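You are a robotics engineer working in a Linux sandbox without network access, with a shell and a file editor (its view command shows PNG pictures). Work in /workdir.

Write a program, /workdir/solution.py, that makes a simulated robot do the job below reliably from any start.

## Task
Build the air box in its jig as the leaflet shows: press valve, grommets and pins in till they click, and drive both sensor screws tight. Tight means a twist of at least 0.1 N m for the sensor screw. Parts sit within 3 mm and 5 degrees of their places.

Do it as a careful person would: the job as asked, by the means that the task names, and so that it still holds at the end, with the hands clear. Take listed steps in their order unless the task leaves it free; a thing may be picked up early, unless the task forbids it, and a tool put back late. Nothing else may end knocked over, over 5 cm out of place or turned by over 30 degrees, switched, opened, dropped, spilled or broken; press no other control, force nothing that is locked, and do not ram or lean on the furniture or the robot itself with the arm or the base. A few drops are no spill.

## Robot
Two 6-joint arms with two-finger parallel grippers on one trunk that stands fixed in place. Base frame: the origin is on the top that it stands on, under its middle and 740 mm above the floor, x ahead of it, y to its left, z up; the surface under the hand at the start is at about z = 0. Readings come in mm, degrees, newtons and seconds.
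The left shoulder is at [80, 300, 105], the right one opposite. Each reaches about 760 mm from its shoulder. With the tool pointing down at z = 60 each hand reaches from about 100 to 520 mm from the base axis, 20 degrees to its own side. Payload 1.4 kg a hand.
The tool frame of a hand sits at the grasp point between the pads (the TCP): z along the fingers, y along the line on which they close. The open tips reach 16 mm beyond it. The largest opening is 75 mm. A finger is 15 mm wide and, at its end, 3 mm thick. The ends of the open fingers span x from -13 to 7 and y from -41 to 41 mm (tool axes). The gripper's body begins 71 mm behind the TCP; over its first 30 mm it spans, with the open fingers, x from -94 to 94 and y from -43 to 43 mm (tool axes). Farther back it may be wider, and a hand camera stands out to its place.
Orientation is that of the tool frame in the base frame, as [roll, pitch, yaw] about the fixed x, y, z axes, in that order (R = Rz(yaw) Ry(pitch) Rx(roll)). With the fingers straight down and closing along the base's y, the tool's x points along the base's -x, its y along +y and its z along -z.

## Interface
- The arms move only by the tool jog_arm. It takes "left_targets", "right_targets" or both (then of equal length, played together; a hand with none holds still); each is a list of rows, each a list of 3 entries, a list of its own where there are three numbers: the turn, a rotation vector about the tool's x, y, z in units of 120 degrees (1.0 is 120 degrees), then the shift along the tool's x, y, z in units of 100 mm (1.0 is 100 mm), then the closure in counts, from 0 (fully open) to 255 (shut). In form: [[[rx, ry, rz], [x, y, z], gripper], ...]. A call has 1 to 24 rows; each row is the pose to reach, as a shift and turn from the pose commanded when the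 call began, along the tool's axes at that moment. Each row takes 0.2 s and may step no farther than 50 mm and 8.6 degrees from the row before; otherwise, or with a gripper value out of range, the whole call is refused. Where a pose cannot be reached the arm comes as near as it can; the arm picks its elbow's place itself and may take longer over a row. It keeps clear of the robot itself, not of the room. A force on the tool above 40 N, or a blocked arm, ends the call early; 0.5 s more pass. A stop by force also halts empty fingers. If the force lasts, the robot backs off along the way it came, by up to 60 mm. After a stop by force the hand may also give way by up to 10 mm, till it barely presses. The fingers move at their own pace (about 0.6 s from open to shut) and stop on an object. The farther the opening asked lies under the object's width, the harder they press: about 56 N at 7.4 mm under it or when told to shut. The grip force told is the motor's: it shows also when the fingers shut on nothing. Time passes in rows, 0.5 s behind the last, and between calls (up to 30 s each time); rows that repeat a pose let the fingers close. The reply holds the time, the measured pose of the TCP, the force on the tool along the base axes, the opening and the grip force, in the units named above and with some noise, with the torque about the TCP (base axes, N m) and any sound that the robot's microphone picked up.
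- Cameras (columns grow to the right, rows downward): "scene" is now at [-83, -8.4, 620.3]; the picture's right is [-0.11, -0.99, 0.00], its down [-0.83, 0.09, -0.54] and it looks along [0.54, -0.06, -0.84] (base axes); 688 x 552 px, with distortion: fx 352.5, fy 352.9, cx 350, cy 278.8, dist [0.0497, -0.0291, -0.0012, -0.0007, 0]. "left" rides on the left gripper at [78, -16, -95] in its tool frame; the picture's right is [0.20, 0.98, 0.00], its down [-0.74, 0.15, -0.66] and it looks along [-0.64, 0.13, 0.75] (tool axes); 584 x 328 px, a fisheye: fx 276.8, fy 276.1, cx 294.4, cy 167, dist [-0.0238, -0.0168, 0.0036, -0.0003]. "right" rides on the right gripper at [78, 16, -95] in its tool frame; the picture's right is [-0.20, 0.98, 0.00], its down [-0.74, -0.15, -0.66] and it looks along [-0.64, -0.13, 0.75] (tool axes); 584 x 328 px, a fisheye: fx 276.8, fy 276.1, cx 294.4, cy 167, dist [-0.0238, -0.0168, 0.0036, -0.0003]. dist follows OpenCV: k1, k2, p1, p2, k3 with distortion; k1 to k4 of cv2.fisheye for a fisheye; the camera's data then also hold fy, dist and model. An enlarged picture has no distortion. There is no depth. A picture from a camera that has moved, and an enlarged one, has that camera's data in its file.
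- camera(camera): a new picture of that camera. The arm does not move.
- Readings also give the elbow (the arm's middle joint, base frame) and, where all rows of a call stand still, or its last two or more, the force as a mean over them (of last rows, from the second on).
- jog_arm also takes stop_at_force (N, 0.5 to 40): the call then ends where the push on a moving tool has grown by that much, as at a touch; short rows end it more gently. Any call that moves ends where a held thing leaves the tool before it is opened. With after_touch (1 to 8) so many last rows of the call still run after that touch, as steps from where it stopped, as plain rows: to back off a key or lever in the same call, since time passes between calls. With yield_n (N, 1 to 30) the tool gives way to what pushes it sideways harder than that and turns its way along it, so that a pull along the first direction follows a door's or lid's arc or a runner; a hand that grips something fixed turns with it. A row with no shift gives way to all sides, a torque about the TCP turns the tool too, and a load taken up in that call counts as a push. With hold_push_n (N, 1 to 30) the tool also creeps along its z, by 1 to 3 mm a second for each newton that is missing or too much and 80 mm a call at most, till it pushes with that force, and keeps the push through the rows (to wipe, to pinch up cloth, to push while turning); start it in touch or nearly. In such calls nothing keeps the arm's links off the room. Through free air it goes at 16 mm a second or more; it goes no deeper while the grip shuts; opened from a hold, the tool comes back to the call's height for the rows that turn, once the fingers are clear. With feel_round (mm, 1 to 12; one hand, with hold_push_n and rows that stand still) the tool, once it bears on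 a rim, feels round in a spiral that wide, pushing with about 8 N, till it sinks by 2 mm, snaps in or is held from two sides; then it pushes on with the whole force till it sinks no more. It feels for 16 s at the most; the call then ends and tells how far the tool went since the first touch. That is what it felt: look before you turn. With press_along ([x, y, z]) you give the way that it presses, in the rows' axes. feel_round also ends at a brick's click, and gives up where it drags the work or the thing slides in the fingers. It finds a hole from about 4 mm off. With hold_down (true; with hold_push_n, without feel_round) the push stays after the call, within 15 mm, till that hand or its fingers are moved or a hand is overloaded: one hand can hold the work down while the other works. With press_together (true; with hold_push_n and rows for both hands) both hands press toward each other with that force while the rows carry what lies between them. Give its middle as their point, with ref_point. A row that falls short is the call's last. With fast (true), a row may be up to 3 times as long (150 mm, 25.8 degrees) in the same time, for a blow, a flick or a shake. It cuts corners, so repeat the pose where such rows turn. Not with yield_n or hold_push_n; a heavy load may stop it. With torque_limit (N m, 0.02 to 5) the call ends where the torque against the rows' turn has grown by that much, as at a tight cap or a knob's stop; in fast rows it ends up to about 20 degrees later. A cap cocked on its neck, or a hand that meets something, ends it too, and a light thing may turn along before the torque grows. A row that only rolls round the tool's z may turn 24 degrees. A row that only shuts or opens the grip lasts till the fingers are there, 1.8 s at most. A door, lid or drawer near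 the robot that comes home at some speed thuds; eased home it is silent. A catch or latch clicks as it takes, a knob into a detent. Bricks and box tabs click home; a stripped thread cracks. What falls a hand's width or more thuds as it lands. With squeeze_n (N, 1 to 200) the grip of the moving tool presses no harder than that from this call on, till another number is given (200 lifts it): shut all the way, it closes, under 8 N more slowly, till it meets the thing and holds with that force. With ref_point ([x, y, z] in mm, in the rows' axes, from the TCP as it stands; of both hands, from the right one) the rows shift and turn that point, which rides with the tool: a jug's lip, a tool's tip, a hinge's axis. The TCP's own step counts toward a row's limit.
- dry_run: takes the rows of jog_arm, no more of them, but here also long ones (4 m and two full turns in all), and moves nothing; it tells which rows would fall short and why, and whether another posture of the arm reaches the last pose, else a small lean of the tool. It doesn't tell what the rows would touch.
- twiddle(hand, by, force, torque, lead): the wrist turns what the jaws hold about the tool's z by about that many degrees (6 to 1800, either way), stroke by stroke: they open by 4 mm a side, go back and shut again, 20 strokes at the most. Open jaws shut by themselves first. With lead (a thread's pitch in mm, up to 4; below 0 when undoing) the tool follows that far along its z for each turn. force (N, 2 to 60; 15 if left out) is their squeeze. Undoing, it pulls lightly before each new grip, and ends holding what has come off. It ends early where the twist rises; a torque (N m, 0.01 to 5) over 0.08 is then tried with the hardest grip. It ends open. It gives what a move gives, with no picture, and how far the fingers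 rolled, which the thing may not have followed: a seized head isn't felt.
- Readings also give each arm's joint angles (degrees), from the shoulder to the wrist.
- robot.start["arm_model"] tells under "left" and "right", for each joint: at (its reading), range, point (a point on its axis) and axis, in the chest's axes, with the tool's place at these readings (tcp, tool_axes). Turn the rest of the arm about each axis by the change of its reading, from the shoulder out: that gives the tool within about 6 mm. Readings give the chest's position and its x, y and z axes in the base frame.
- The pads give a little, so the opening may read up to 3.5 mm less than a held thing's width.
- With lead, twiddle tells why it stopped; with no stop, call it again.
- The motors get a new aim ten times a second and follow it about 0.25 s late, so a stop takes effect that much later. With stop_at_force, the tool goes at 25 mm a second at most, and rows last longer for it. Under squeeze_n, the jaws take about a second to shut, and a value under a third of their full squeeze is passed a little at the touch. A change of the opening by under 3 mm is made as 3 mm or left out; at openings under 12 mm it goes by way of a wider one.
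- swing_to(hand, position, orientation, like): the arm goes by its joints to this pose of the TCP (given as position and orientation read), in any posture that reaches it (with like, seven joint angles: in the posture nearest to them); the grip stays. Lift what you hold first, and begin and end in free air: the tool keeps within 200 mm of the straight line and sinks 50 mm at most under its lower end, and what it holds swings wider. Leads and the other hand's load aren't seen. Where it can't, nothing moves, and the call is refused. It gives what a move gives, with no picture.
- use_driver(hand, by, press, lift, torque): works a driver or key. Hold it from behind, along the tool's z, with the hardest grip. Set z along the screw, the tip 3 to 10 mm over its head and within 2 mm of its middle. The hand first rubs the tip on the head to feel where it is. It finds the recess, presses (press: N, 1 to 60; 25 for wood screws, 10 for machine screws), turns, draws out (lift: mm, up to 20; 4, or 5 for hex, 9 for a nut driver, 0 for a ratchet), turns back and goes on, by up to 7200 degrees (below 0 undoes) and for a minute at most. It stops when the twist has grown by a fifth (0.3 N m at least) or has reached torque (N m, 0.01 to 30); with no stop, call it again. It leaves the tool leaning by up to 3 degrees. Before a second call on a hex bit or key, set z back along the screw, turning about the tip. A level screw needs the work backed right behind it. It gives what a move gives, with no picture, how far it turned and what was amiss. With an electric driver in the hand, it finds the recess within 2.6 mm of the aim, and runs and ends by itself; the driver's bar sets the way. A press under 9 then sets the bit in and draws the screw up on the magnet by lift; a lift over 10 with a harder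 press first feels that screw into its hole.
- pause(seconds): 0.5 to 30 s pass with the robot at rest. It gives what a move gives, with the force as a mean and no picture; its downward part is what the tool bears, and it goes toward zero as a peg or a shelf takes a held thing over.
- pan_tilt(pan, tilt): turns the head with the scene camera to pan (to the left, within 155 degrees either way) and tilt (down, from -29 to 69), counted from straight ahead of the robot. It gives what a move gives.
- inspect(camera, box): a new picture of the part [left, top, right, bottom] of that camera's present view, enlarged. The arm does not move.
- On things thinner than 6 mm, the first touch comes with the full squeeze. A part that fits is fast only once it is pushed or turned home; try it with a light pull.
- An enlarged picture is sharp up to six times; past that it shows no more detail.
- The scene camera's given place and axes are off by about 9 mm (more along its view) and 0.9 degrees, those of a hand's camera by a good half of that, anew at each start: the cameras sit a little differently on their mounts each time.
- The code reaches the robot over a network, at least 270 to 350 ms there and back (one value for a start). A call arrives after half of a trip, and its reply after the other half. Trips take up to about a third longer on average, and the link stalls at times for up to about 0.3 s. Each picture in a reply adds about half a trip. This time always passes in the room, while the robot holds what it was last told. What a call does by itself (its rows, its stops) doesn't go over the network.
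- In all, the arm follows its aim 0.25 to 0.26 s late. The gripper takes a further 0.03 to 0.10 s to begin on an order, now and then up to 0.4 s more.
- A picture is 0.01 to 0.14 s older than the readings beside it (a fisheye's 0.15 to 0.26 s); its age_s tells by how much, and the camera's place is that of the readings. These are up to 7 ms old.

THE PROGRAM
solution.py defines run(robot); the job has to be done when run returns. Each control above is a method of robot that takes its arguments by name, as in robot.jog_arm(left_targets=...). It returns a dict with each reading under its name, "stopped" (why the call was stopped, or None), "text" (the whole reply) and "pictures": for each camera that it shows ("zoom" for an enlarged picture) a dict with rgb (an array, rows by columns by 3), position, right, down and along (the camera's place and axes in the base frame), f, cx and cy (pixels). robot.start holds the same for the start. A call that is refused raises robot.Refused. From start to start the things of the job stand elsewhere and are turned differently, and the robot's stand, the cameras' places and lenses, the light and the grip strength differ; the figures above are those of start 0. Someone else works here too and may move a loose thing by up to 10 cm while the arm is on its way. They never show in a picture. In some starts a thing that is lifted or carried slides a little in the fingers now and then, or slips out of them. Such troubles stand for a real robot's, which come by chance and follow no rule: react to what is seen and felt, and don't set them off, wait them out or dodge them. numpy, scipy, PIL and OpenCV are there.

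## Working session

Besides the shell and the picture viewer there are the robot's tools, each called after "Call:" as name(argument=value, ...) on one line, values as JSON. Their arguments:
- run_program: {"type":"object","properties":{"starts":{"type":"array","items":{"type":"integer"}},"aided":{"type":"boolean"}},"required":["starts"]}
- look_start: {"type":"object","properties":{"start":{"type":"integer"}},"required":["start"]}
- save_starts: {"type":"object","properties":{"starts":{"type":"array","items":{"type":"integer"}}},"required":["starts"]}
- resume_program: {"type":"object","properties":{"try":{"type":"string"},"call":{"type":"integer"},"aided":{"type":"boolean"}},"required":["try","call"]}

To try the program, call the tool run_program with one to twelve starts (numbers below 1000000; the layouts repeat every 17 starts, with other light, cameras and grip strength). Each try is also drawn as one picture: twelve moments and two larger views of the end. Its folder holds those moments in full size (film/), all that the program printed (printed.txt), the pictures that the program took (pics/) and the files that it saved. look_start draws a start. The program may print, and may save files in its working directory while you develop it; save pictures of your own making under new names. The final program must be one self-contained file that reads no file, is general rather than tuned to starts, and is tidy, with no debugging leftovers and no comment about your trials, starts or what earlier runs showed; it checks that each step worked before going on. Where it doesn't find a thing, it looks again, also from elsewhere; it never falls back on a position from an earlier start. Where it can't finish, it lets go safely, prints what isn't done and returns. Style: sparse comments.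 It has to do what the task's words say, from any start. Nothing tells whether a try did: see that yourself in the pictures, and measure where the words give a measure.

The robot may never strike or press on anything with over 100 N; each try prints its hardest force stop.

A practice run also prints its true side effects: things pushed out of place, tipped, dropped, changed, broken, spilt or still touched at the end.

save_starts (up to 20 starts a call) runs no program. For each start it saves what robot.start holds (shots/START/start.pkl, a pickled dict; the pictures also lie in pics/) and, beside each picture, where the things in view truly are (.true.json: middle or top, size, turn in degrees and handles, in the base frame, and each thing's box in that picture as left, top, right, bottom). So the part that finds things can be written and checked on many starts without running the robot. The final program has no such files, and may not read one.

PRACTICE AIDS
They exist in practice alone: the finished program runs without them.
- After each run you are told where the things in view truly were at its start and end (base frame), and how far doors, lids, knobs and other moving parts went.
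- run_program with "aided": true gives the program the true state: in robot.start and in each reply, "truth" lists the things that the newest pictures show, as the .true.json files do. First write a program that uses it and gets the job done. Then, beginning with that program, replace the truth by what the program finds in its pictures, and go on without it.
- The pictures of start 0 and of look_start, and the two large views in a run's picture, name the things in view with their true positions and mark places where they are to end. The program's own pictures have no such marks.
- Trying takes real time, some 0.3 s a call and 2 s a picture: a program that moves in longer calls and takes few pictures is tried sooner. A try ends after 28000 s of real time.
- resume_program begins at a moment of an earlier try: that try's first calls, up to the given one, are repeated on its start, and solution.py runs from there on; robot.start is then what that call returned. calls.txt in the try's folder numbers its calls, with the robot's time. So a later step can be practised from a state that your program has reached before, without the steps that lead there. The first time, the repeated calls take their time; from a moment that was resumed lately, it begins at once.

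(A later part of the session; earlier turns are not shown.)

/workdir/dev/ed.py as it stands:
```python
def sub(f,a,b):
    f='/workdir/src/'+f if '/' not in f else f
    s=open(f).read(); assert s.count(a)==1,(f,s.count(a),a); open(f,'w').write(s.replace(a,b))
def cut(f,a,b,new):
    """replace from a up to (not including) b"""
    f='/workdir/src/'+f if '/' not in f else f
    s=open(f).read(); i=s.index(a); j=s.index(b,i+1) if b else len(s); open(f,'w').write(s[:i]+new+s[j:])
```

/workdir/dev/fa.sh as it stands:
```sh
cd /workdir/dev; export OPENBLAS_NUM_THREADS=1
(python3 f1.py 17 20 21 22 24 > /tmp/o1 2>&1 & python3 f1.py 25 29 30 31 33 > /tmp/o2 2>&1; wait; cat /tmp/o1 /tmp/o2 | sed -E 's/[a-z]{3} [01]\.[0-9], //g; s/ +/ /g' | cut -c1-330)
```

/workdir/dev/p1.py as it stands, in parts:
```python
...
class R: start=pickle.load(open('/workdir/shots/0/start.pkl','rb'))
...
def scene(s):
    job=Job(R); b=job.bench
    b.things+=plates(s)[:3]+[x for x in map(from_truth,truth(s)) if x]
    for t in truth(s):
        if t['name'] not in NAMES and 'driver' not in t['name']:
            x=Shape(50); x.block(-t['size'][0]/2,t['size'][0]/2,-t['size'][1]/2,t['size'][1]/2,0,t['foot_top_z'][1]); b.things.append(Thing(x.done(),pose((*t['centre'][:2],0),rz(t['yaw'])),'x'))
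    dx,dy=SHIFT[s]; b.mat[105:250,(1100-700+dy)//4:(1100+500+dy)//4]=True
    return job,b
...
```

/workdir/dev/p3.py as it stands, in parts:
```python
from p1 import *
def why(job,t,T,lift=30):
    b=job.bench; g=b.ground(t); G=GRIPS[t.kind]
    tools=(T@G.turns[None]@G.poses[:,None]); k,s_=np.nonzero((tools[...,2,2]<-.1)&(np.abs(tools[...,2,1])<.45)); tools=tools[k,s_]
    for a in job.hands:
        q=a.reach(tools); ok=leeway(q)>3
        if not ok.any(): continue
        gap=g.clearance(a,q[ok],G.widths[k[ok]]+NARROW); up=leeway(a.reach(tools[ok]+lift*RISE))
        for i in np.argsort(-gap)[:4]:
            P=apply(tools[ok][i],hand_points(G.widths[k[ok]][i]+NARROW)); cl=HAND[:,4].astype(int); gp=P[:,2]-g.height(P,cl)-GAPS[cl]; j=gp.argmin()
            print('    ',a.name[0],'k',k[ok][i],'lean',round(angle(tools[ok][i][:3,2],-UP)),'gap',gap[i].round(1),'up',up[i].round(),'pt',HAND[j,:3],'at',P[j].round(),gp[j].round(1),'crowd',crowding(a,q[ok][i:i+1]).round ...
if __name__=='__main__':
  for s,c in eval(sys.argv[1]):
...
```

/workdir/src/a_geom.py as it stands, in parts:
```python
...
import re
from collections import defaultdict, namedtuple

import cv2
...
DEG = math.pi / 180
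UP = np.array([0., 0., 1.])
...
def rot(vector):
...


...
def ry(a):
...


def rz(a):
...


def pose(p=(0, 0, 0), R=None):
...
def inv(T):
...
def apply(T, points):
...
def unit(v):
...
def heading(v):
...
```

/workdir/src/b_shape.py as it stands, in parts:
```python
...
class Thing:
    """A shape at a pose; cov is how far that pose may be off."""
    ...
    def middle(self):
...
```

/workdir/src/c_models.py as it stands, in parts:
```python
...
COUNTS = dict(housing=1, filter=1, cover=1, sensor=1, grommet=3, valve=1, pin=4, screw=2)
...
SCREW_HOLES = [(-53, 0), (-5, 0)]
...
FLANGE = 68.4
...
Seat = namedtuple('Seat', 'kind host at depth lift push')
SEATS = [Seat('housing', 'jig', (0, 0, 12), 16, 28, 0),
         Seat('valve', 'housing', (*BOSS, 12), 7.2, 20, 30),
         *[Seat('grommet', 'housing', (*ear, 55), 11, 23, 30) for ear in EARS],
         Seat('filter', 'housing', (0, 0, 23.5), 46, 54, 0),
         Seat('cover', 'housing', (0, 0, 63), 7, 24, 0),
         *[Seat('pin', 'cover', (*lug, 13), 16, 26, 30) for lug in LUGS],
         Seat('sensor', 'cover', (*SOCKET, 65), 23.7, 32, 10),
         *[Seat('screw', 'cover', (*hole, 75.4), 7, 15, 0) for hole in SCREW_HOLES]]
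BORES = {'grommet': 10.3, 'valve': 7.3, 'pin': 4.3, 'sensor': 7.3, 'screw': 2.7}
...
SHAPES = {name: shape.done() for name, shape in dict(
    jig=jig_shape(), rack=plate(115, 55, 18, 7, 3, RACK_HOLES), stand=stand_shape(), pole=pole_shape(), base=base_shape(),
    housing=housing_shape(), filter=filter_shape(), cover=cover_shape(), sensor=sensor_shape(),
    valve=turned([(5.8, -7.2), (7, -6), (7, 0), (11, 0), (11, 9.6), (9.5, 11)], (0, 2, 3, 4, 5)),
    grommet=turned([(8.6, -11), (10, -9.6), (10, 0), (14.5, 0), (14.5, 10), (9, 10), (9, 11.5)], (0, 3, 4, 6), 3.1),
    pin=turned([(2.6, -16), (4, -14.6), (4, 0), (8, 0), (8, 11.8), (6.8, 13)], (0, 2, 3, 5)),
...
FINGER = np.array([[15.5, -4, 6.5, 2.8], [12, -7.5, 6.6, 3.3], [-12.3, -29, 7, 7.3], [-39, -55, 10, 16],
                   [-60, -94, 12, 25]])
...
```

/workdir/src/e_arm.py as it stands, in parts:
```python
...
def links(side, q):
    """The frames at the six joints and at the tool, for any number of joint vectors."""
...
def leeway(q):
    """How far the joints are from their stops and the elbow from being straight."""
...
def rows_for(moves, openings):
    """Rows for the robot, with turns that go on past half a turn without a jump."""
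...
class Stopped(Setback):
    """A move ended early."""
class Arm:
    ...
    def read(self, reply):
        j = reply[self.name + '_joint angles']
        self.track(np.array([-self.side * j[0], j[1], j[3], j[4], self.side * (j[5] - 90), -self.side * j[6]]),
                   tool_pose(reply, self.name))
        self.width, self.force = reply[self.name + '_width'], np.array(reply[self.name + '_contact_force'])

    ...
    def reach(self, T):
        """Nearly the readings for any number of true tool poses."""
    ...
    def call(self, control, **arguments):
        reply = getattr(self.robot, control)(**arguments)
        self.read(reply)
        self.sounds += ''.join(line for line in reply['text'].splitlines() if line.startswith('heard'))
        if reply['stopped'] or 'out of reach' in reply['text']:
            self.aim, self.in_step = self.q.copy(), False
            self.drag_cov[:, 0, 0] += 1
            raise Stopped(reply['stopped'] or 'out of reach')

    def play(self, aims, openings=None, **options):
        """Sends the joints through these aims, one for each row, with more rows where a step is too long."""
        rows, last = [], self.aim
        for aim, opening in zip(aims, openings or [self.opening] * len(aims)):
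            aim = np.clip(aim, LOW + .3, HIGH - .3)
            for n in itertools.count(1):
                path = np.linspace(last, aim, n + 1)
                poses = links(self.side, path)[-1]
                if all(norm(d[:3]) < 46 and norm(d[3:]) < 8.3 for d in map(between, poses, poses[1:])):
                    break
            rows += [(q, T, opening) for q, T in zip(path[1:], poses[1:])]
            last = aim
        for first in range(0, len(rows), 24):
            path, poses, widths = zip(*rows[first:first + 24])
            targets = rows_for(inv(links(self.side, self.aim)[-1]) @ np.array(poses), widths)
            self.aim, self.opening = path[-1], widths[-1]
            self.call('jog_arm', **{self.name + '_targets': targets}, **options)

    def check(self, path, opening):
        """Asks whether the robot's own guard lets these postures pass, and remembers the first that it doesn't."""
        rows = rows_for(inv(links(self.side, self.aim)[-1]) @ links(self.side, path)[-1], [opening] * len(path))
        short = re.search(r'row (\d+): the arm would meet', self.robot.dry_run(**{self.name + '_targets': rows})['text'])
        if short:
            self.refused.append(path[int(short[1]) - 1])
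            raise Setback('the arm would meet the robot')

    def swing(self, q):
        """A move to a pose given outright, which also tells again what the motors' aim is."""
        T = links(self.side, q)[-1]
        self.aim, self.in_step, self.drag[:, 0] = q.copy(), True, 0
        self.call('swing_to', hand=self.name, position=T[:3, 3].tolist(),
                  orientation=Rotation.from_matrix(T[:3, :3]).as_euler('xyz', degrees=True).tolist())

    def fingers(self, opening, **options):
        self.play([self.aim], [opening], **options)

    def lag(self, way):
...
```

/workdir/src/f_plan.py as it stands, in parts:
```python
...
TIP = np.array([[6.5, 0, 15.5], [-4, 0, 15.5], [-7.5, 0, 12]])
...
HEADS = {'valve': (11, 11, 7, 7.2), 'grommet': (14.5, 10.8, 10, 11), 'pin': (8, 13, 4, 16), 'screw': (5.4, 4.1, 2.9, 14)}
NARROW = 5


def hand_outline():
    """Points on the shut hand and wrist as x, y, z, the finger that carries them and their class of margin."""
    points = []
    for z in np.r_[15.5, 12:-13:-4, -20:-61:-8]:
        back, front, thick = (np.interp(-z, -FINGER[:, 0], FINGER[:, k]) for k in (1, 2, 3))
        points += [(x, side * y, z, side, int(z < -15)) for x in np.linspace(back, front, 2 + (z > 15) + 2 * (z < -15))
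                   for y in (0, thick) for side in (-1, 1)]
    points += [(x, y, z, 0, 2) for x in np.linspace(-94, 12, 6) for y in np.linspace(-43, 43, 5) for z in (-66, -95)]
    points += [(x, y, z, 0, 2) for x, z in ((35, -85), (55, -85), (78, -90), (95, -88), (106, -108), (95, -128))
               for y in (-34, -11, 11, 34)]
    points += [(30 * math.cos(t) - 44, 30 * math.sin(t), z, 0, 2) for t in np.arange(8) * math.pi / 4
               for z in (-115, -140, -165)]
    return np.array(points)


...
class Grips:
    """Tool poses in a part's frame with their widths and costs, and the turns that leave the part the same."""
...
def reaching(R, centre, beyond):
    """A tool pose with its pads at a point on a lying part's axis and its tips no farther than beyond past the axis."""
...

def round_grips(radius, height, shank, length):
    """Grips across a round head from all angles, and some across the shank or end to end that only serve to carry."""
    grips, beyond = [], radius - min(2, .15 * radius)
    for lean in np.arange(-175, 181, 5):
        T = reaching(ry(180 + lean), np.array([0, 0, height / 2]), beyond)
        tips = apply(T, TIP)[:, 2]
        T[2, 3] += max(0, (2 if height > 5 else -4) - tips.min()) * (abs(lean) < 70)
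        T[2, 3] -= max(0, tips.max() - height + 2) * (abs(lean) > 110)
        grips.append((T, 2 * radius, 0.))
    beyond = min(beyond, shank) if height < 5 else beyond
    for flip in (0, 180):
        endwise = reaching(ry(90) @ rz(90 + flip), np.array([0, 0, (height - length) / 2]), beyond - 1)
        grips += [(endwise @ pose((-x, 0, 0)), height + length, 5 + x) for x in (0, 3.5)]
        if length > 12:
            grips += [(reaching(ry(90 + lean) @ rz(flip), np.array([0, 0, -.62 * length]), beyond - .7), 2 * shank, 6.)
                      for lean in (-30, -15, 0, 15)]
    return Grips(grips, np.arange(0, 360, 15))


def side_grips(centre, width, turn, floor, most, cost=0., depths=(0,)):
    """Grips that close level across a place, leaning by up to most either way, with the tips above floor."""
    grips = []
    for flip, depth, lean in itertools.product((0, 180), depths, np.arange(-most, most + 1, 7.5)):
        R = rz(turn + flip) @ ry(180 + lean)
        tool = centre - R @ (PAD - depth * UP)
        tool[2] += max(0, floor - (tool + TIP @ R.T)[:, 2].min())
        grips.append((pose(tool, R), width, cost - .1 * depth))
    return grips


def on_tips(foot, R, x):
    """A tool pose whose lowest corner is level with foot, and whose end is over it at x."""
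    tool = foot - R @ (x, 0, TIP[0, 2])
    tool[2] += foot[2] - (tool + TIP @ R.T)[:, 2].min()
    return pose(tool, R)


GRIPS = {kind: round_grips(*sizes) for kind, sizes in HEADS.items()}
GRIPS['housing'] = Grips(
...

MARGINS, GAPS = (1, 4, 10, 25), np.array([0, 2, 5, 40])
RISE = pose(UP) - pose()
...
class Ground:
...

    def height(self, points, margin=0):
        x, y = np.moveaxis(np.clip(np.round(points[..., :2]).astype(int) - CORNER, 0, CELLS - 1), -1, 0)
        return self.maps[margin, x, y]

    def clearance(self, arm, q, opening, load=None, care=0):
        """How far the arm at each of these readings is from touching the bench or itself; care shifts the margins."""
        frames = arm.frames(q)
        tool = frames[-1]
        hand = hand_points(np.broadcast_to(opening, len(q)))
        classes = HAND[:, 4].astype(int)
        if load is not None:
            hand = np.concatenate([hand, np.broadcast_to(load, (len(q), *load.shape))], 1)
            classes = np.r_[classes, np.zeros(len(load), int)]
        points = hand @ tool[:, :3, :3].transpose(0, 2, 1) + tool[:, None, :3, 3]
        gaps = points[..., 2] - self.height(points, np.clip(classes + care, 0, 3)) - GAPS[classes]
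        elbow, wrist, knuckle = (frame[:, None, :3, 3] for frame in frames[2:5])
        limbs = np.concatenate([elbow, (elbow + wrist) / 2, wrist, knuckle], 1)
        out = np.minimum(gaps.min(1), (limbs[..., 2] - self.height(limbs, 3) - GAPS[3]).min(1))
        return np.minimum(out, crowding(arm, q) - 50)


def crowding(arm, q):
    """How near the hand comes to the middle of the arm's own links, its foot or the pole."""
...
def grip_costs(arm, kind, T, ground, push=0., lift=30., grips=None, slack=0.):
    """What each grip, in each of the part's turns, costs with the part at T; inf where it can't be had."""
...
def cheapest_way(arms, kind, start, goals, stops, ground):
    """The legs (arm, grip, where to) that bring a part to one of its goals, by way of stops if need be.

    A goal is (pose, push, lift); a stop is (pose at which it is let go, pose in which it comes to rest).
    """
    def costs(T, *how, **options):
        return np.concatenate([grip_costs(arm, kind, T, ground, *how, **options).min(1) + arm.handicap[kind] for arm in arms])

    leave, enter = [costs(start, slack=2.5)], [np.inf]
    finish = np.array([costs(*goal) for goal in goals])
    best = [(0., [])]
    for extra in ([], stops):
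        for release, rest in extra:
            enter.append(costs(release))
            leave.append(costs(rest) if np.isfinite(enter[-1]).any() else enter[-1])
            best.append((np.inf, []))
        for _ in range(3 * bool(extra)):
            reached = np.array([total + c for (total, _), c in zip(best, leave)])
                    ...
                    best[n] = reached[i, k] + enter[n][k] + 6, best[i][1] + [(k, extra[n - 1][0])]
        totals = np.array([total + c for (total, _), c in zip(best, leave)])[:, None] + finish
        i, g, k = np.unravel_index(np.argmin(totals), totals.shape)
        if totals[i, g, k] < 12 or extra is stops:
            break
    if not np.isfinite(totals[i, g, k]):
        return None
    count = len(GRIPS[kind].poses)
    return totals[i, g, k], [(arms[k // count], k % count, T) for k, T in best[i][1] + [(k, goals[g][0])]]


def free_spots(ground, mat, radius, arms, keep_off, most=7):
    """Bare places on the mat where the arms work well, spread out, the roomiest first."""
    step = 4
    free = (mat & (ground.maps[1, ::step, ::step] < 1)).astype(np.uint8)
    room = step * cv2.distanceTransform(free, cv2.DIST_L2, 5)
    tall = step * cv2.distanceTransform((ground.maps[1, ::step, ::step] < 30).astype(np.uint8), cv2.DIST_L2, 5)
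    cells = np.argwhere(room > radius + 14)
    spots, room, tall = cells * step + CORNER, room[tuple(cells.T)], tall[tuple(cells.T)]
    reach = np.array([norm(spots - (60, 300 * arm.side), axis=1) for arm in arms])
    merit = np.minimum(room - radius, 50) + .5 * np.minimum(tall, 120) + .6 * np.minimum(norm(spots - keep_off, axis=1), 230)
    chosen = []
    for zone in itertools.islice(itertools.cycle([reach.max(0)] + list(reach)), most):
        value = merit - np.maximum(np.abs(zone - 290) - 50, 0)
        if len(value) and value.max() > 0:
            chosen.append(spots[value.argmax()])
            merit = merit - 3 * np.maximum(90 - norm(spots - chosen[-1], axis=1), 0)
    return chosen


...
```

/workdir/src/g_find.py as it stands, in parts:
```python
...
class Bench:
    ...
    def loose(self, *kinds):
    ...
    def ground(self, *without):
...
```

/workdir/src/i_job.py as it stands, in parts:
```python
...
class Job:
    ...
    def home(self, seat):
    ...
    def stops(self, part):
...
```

```bash
cd /workdir/dev; python3 - <<'EOF'
import sys; sys.path.insert(0,'/workdir/dev')
from ed import *
sub('f_plan.py',"MARGINS, GAPS = (1, 4, 10, 25), np.array([0, 2, 5, 40])","MARGINS, GAPS = (0, 1, 4, 10, 25), np.array([0, 0, 2, 5, 40])")
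sub('f_plan.py',"side, int(z < -15)) for x","side, 1 + (z < -15)) for x")
sub('f_plan.py',"[(x, y, z, 0, 2) for x in np.linspace(-94","[(x, y, z, 0, 3) for x in np.linspace(-94")
sub('f_plan.py',"[(x, y, z, 0, 2) for x, z in","[(x, y, z, 0, 3) for x, z in")
sub('f_plan.py',"z, 0, 2) for t in","z, 0, 3) for t in")
sub('f_plan.py',"def height(self, points, margin=0):","def height(self, points, margin=1):")
sub('f_plan.py',"np.r_[classes, np.zeros(len(load), int)]","np.r_[classes, np.ones(len(load), int)]")
sub('f_plan.py',"np.clip(classes + care, 0, 3)","np.minimum(classes + care, 4)")
sub('f_plan.py',"self.height(limbs, 3) - GAPS[3]","self.height(limbs, 4) - GAPS[4]")
sub('f_plan.py',"(ground.maps[1, ::step, ::step] < 1)","(ground.maps[2, ::step, ::step] < 1)")
sub('f_plan.py',"(ground.maps[1, ::step, ::step] < 30)","(ground.maps[2, ::step, ::step] < 30)")
cut('f_plan.py',"def round_grips","def side_grips",'''def round_grips(radius, height, shank, length):
    """Grips across a round head from all angles, and some across the shank or end to end that only serve to carry."""
    grips, flat = [], height < 5
    beyond = radius - min(2, .15 * radius)
    ways = [(lean, beyond, 0.) for lean in range(-175, 181, 5)] + [(lean, 2.8, 1.5) for lean in range(30, 60, 5) if flat]
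    for lean, past, cost in ways:
        T = reaching(ry(180 + lean), np.array([0, 0, height / 2]), past)
        tips = apply(T, TIP)[:, 2]
        T[2, 3] += max(0, (-4 if flat else 2) - tips.min()) * (abs(lean) < 70)
        T[2, 3] -= max(0, tips.max() - height + 2) * (abs(lean) > 110)
        grips.append((T, 2 * radius, cost))
    past = shank if flat else beyond
    for flip in (0, 180):
        endwise = reaching(ry(90) @ rz(90 + flip), np.array([0, 0, (height - length) / 2]), past - 1)
        grips += [(endwise @ pose((-x, 0, 0)), height + length, 5 + x) for x in (0, 3.5)]
        if length > 12:
            grips += [(reaching(ry(90 + lean) @ rz(flip), np.array([0, 0, -.62 * length]), past - .7), 2 * shank, 6.)
                      for lean in (-30, -15, 0, 15)]
    return Grips(grips, np.arange(0, 360, 7.5 if flat else 15))


''')
EOF
cat > /tmp/t.py <<'EOF'
import sys; sys.path.insert(0,'/workdir/dev')
from p3 import *
job,b=scene(3)
for seat in SEATS[:7]:
    c=b.loose(seat.kind)
    if c: c[0].T=job.home(seat); b.fitted.append(c[0])
t=min(b.loose('pin'),key=lambda t:norm(t.middle[:2]-(193,687))); g=b.ground(t); a=job.hands[0]
f=lambda *x,**k:np.nonzero(np.isfinite(grip_costs(a,'pin',*x,**k).min(1)))[0]
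print(f(t.T,g,slack=2.5),f(job.home(SEATS[7]),g,30,26))
for r,_ in job.stops(t)[::2]: print(r[:2,3].round(),f(r,g))
EOF
python3 /tmp/t.py | cut -c1-200
```

```text
[44 45 46 47 48 49 50 51 52 53 54 55 56 72 73 79 81 82 83] [19 20 21 22 23 24 25 26 27 28 29 30 31 32 33 34 35 36 37 38 39 40 41 42 43 44 45 46 47 48 49 50 51]
[162. -24.] [15 16 17 53 54 55 56 57 72 73 76 82]
[160. -22.] [44 45 46 47 48 49 50 51 52 53 54 55 56 72 73 78 79 81 82 83]
[158. -24.] [16 17 18 19 52 53 54 55 76 77 78 79 82 83]
[160. -26.] [ 8  9 10 11 12 13 14 15 16 17 18 19 20 72 73 74 75 76 77 78 79]
[ 86. 540.] [ 8  9 10 11 12 13 14 15 16 17 18 19 20 21 22 23 24 47 48 49 50 51 52 53 54 55 56 57 58 59 60 74 75 76 77 78 79 80 81 82 83]
[ 84. 542.] [ 8  9 10 11 12 13 14 15 16 17 18 19 20 21 22 23 72 73 74 75 76 77 78 79]
[ 82. 540.] [10 11 12 13 14 15 16 17 18 19 20 21 22 23 24 45 46 47 48 49 50 51 52 53 54 55 56 57 58 59 60 72 73 74 75 76 77 80 81 82 83]
[ 84. 538.] [44 45 46 47 48 49 50 51 52 53 54 55 56 57 58 59 72 73 78 79 80 81 82 83]
[ 282. -204.] [ 8 58 59 60 80]
[ 280. -202.] [72 73 78]
[ 278. -204.] [22 23 24 44]
[ 280. -206.] [72 78 79]
[106.  48.] [20 21 22 23 48 49 50 51 72 73]
[104.  50.] [44 45 46 47 48 49 50 51 52 53 54 55 56 57 58 59 72 73 78 79 81 82 83]
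[102.  48.] [11 12 13 57 58 59 60 74 75 78 79 80 81]
[104.  46.] [ 8  9 10 11 12 13 14 15 16 17 18 19 20 21 22 72 73 74 75 76 77 78 79]
[ 86. 632.] [ 8  9 10 11 12 13 14 15 16 17 18 19 20 21 22 23 24 45 46 47 48 49 50 51 52 53 54 55 56 57 58 59 60 74 75 76 77 78 79 80 81 82 83]
[ 84. 634.] [ 8  9 10 11 12 13 14 15 16 17 18 19 20 72 73 74 75 76 77 78 79]
[ 82. 632.] [ 9 10 11 12 13 14 15 16 17 18 19 20 21 22 23 24 44 45 46 47 48 49 50 51 52 53 54 55 56 57 58 59 60 72 73 74 75 76 77 80 81 82 83]
[ 84. 630.] [44 45 46 47 48 49 50 51 52 53 54 55 56 72 73 78 79 81 82 83]
[ 370. -236.] []
[ 368. -234.] [45]
[ 366. -236.] []
[ 368. -238.] []
[ 94. -84.] [ 8  9 10 11 12 13 14 15 16 17 18 19 20 21 22 23 24 45 46 47 48 49 50 51 52 53 54 55 72 73 74 75 76 77 82 83]
[ 92. -82.] [44 45 46 47 48 49 50 51 52 53 54 55 72 73 78 79 82 83]
[ 90. -84.] [ 9 10 11 12 13 14 15 16 17 18 19 46 47 48 49 50 51 52 53 54 55 56 57 58 59 60 74 75 76 78 79 80 81 82 83]
[ 92. -86.] [ 8  9 10 11 12 13 14 15 16 17 18 72 73 74 75 76 78 79]
```

```bash
cd /workdir/dev; python3 - <<'EOF'
import sys; sys.path.insert(0,'/workdir/dev')
from ed import *
sub('c_models.py',"Seat('filter', 'housing', (0, 0, 23.5), 46, 54, 0)","Seat('filter', 'housing', (0, 0, 23.5), 32, 54, 0)")
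sub('c_models.py',"(*hole, 75.4), 7, 15, 0)","(*hole, 75.4), 7, 13, 0)")
# arm
sub('e_arm.py',"self.width, self.force = reply[self.name + '_width'], np.array(reply[self.name + '_contact_force'])",
 "self.width, self.twist = reply[self.name + '_width'], reply[self.name + '_moment'][2]")
sub('e_arm.py','''        reply = getattr(self.robot, control)(**arguments)
''','''        try:
            reply = getattr(self.robot, control)(**arguments)
        except self.robot.Refused as refusal:
            self.aim, self.in_step = self.q.copy(), False
            raise Stopped(str(refusal)) from None
''')
sub('e_arm.py','''        rows, last = [], self.aim
''','''        self.fall_in()
        rows, last = [], self.aim
''')
sub('e_arm.py','''        rows = rows_for(inv(links(self.side, self.aim)[-1]) @ links(self.side, path)[-1], [opening] * len(path))
''','''        self.fall_in()
        rows = rows_for(inv(links(self.side, self.aim)[-1]) @ links(self.side, path)[-1], [opening] * len(path))
''')
cut('e_arm.py','    def swing(self, q):','    def fingers(','''    def fall_in(self):
        """After a stop the motors' aim is not known; a move to a pose given outright sets it again."""
        if not self.in_step:
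            T = links(self.side, self.q)[-1]
            self.aim, self.in_step, self.drag[:, 0] = self.q.copy(), True, 0
            with suppress(Stopped):
                self.call('swing_to', hand=self.name, position=T[:3, 3].tolist(),
                          orientation=Rotation.from_matrix(T[:3, :3]).as_euler('xyz', degrees=True).tolist())

''')
sub('e_arm.py','''    def fingers(self, opening, **options):
        self.play([self.aim], [opening], **options)
''','''    def fingers(self, opening):
        self.play([self.aim], [opening])
''')
sub('e_arm.py',"def play(self, aims, openings=None, **options):","def play(self, aims, openings=None):")
sub('e_arm.py',"**{self.name + '_targets': targets}, **options)","**{self.name + '_targets': targets})")
sub('a_geom.py','from collections import defaultdict, namedtuple\n','from collections import namedtuple\nfrom contextlib import suppress\n')
# planner
sub('f_plan.py','''    A goal is (pose, push, lift); a stop''','''    A goal is (cost, pose, push, lift); a stop''')
sub('f_plan.py',"finish = np.array([costs(*goal) for goal in goals])","finish = np.array([goal[0] + costs(*goal[1:]) for goal in goals])")
sub('f_plan.py',"[(k, goals[g][0])]]","[(k, goals[g][1])]]")
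cut('f_plan.py','def on_tips','GRIPS = {kind','''def on_tips(foot, R, x, width=0.):
    """A tool pose whose fingers' lowest corner is level with foot, and whose end is over it at x."""
    tool = foot - R @ (x, 0, TIP[0, 2])
    tool[2] += foot[2] - (tool + TIP @ R.T)[:, 2].min() + abs(R[2, 1]) * (width / 2 + FINGER[0, 3])
    return pose(tool, R)


''')
s=open('/workdir/src/f_plan.py').read()+'''

def stroke_opening(width=2 * HEADS['screw'][0]):
    return width + NARROW


def widest_stroke(arm, foot, ground):
    """The merit and the tool's poses of the best clockwise turn of the fingers round a screw that stands at foot."""
    step, best = 4, (-np.inf, None)
    outward = unit(np.cross(foot - (60, 300 * arm.side, 0), UP))
    for lean, x, tilt in itertools.product(range(-55, 51, 5), (-3.5, -1, 1.5, 4), (0, 4, 8)):
        start = on_tips(foot, ry(180 + lean), x)
        rise = apply(start, (x, 0, TIP[0, 2]))[2] - foot[2] + 5 * math.sin(tilt * DEG)
        if rise > 2.1 or x + 6.5 * math.sin(lean * DEG) > 5.5:
            continue
        tools = np.array([on_tips(foot, rot(tilt * outward) @ rz(-yaw) @ start[:3, :3], x, 11) for yaw in range(0, 360, step)])
        q = arm.reach(tools)
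        good = (leeway(q) > 1.5) & (leeway(arm.reach(tools + 9 * RISE)) > 0)
        if good.any():
            good[good] = (ground.clearance(arm, q[good], stroke_opening(), care=-1) > -.6) & (crowding(arm, q[good]) > 75)
        for count in range(15, 4, -1):
            windows = (np.arange(len(tools))[:, None] + np.arange(count)) % len(tools)
            windows = windows[good[windows].all(1) & (np.abs(np.diff(q[windows], axis=1)).max((1, 2)) < 20)]
            if len(windows):
                room = np.minimum(leeway(q)[windows].min(1), 8)
                merit = 10 * math.log(count - 2.5) - 2 * rise - .3 * tilt - abs(lean) / 30 + .2 * room.max()
                best = max(best, (merit, tools[windows[room.argmax()]]), key=lambda b: b[0])
                break
    return best
'''
s=s.replace('''def stroke_opening(width=2 * HEADS['screw'][0]):
    return width + NARROW


''','').replace("stroke_opening()","ROUND_SCREW").replace("NARROW = 5\n","NARROW = 5\nROUND_SCREW = 2 * HEADS['screw'][0] + NARROW\n")
open('/workdir/src/f_plan.py','w').write(s)
EOF
cat > p2.py <<'EOF'
from p1 import *
for s in (0,2,3,4,5,8,9):
    job,b=scene(s); b.things=[t for t in b.things if t.kind not in COUNTS]
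    for seat in SEATS: b.things.append(Thing(SHAPES[seat.kind],job.home(seat),seat.kind))
    for screw,hole in zip(b.all('screw'),SCREW_HOLES):
        t0=time.time(); foot=apply(b.one('cover').T,(*hole,FLANGE)); g=b.ground(screw); out=[]
        for a in job.hands:
            m,T=widest_stroke(a,foot,g)
            if T is not None:
                M=T[len(T)//2]; out.append(f'{a.name[0]} merit {m:.1f} win {4*len(T)-4} yaw {heading(M[:3,0]):.0f} lean {math.degrees(math.asin(M[2,0])):.0f} tilt {math.degrees(math.asin(M[2,1])):.0f} foot {apply(inv(M),foot)} room {leeway(a.reach(T)).min():.0f}')
        print(s,hole[0],f'{time.time()-t0:.0f}s',' | '.join(out))
EOF
python3 p2.py
```

```text
0 -53 1s l merit 18.2 win 44 yaw 88 lean -55 tilt 0 foot [ 5.68 -0.   16.67] room 29 | r merit 22.1 win 48 yaw -88 lean -8 tilt -3 foot [ 4.1   0.04 16.26] room 6
0 -5 1s l merit 16.8 win 40 yaw 86 lean -26 tilt 5 foot [ 4.8  -0.15 17.11] room 10 | r merit 25.2 win 56 yaw 168 lean -5 tilt 0 foot [ 4.02  0.   15.72] room 3
2 -53 1s l merit 18.2 win 44 yaw 88 lean -55 tilt 0 foot [ 5.68 -0.   16.67] room 34 | r merit 24.6 win 56 yaw -88 lean -2 tilt -4 foot [ 4.02  0.04 16.09] room 6
2 -5 1s r merit 26.1 win 56 yaw 108 lean -0 tilt 0 foot [ 1.5  0.  15.5] room 4
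3 -53 1s l merit 25.3 win 52 yaw -92 lean -0 tilt 0 foot [ 4.   0.  15.5] room 4
3 -5 1s l merit 26.2 win 56 yaw 168 lean -5 tilt 0 foot [ 4.02  0.   15.72] room 8
4 -53 1s l merit 14.4 win 32 yaw 96 lean -55 tilt 0 foot [ 5.68  0.   16.67] room 11 | r merit 25.3 win 52 yaw -92 lean -0 tilt 0 foot [ 4.   0.  15.5] room 4
4 -5 1s r merit 26.2 win 56 yaw 168 lean -5 tilt 0 foot [ 4.02 -0.   15.72] room 8
5 -53 1s l merit 24.5 win 48 yaw -92 lean -0 tilt 0 foot [ 4.   0.  15.5] room 5
5 -5 1s l merit 26.2 win 56 yaw 160 lean -5 tilt 0 foot [ 4.02  0.   15.72] room 8 | r merit 21.8 win 56 yaw -112 lean -45 tilt 0 foot [ 5.25  0.   16.75] room 8
8 -53 1s l merit 17.7 win 32 yaw -108 lean 5 tilt 0 foot [ 3.94  0.   16.19] room 3
8 -5 1s l merit 25.6 win 56 yaw 140 lean -10 tilt 0 foot [ 4.08 -0.   15.93] room 8 | r merit 23.4 win 56 yaw -96 lean -30 tilt 0 foot [ 4.62  0.   16.58] room 8
9 -53 1s l merit 18.2 win 44 yaw 88 lean -55 tilt 0 foot [ 5.68 -0.   16.67] room 34 | r merit 24.9 win 52 yaw -92 lean -5 tilt 0 foot [ 4.02  0.   15.72] room 5
9 -5 1s l merit 15.6 win 36 yaw 86 lean -27 tilt 4 foot [ 4.77 -0.11 17.  ] room 10 | r merit 26.2 win 56 yaw 120 lean -0 tilt 0 foot [ 4.   0.  15.5] room 5
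```

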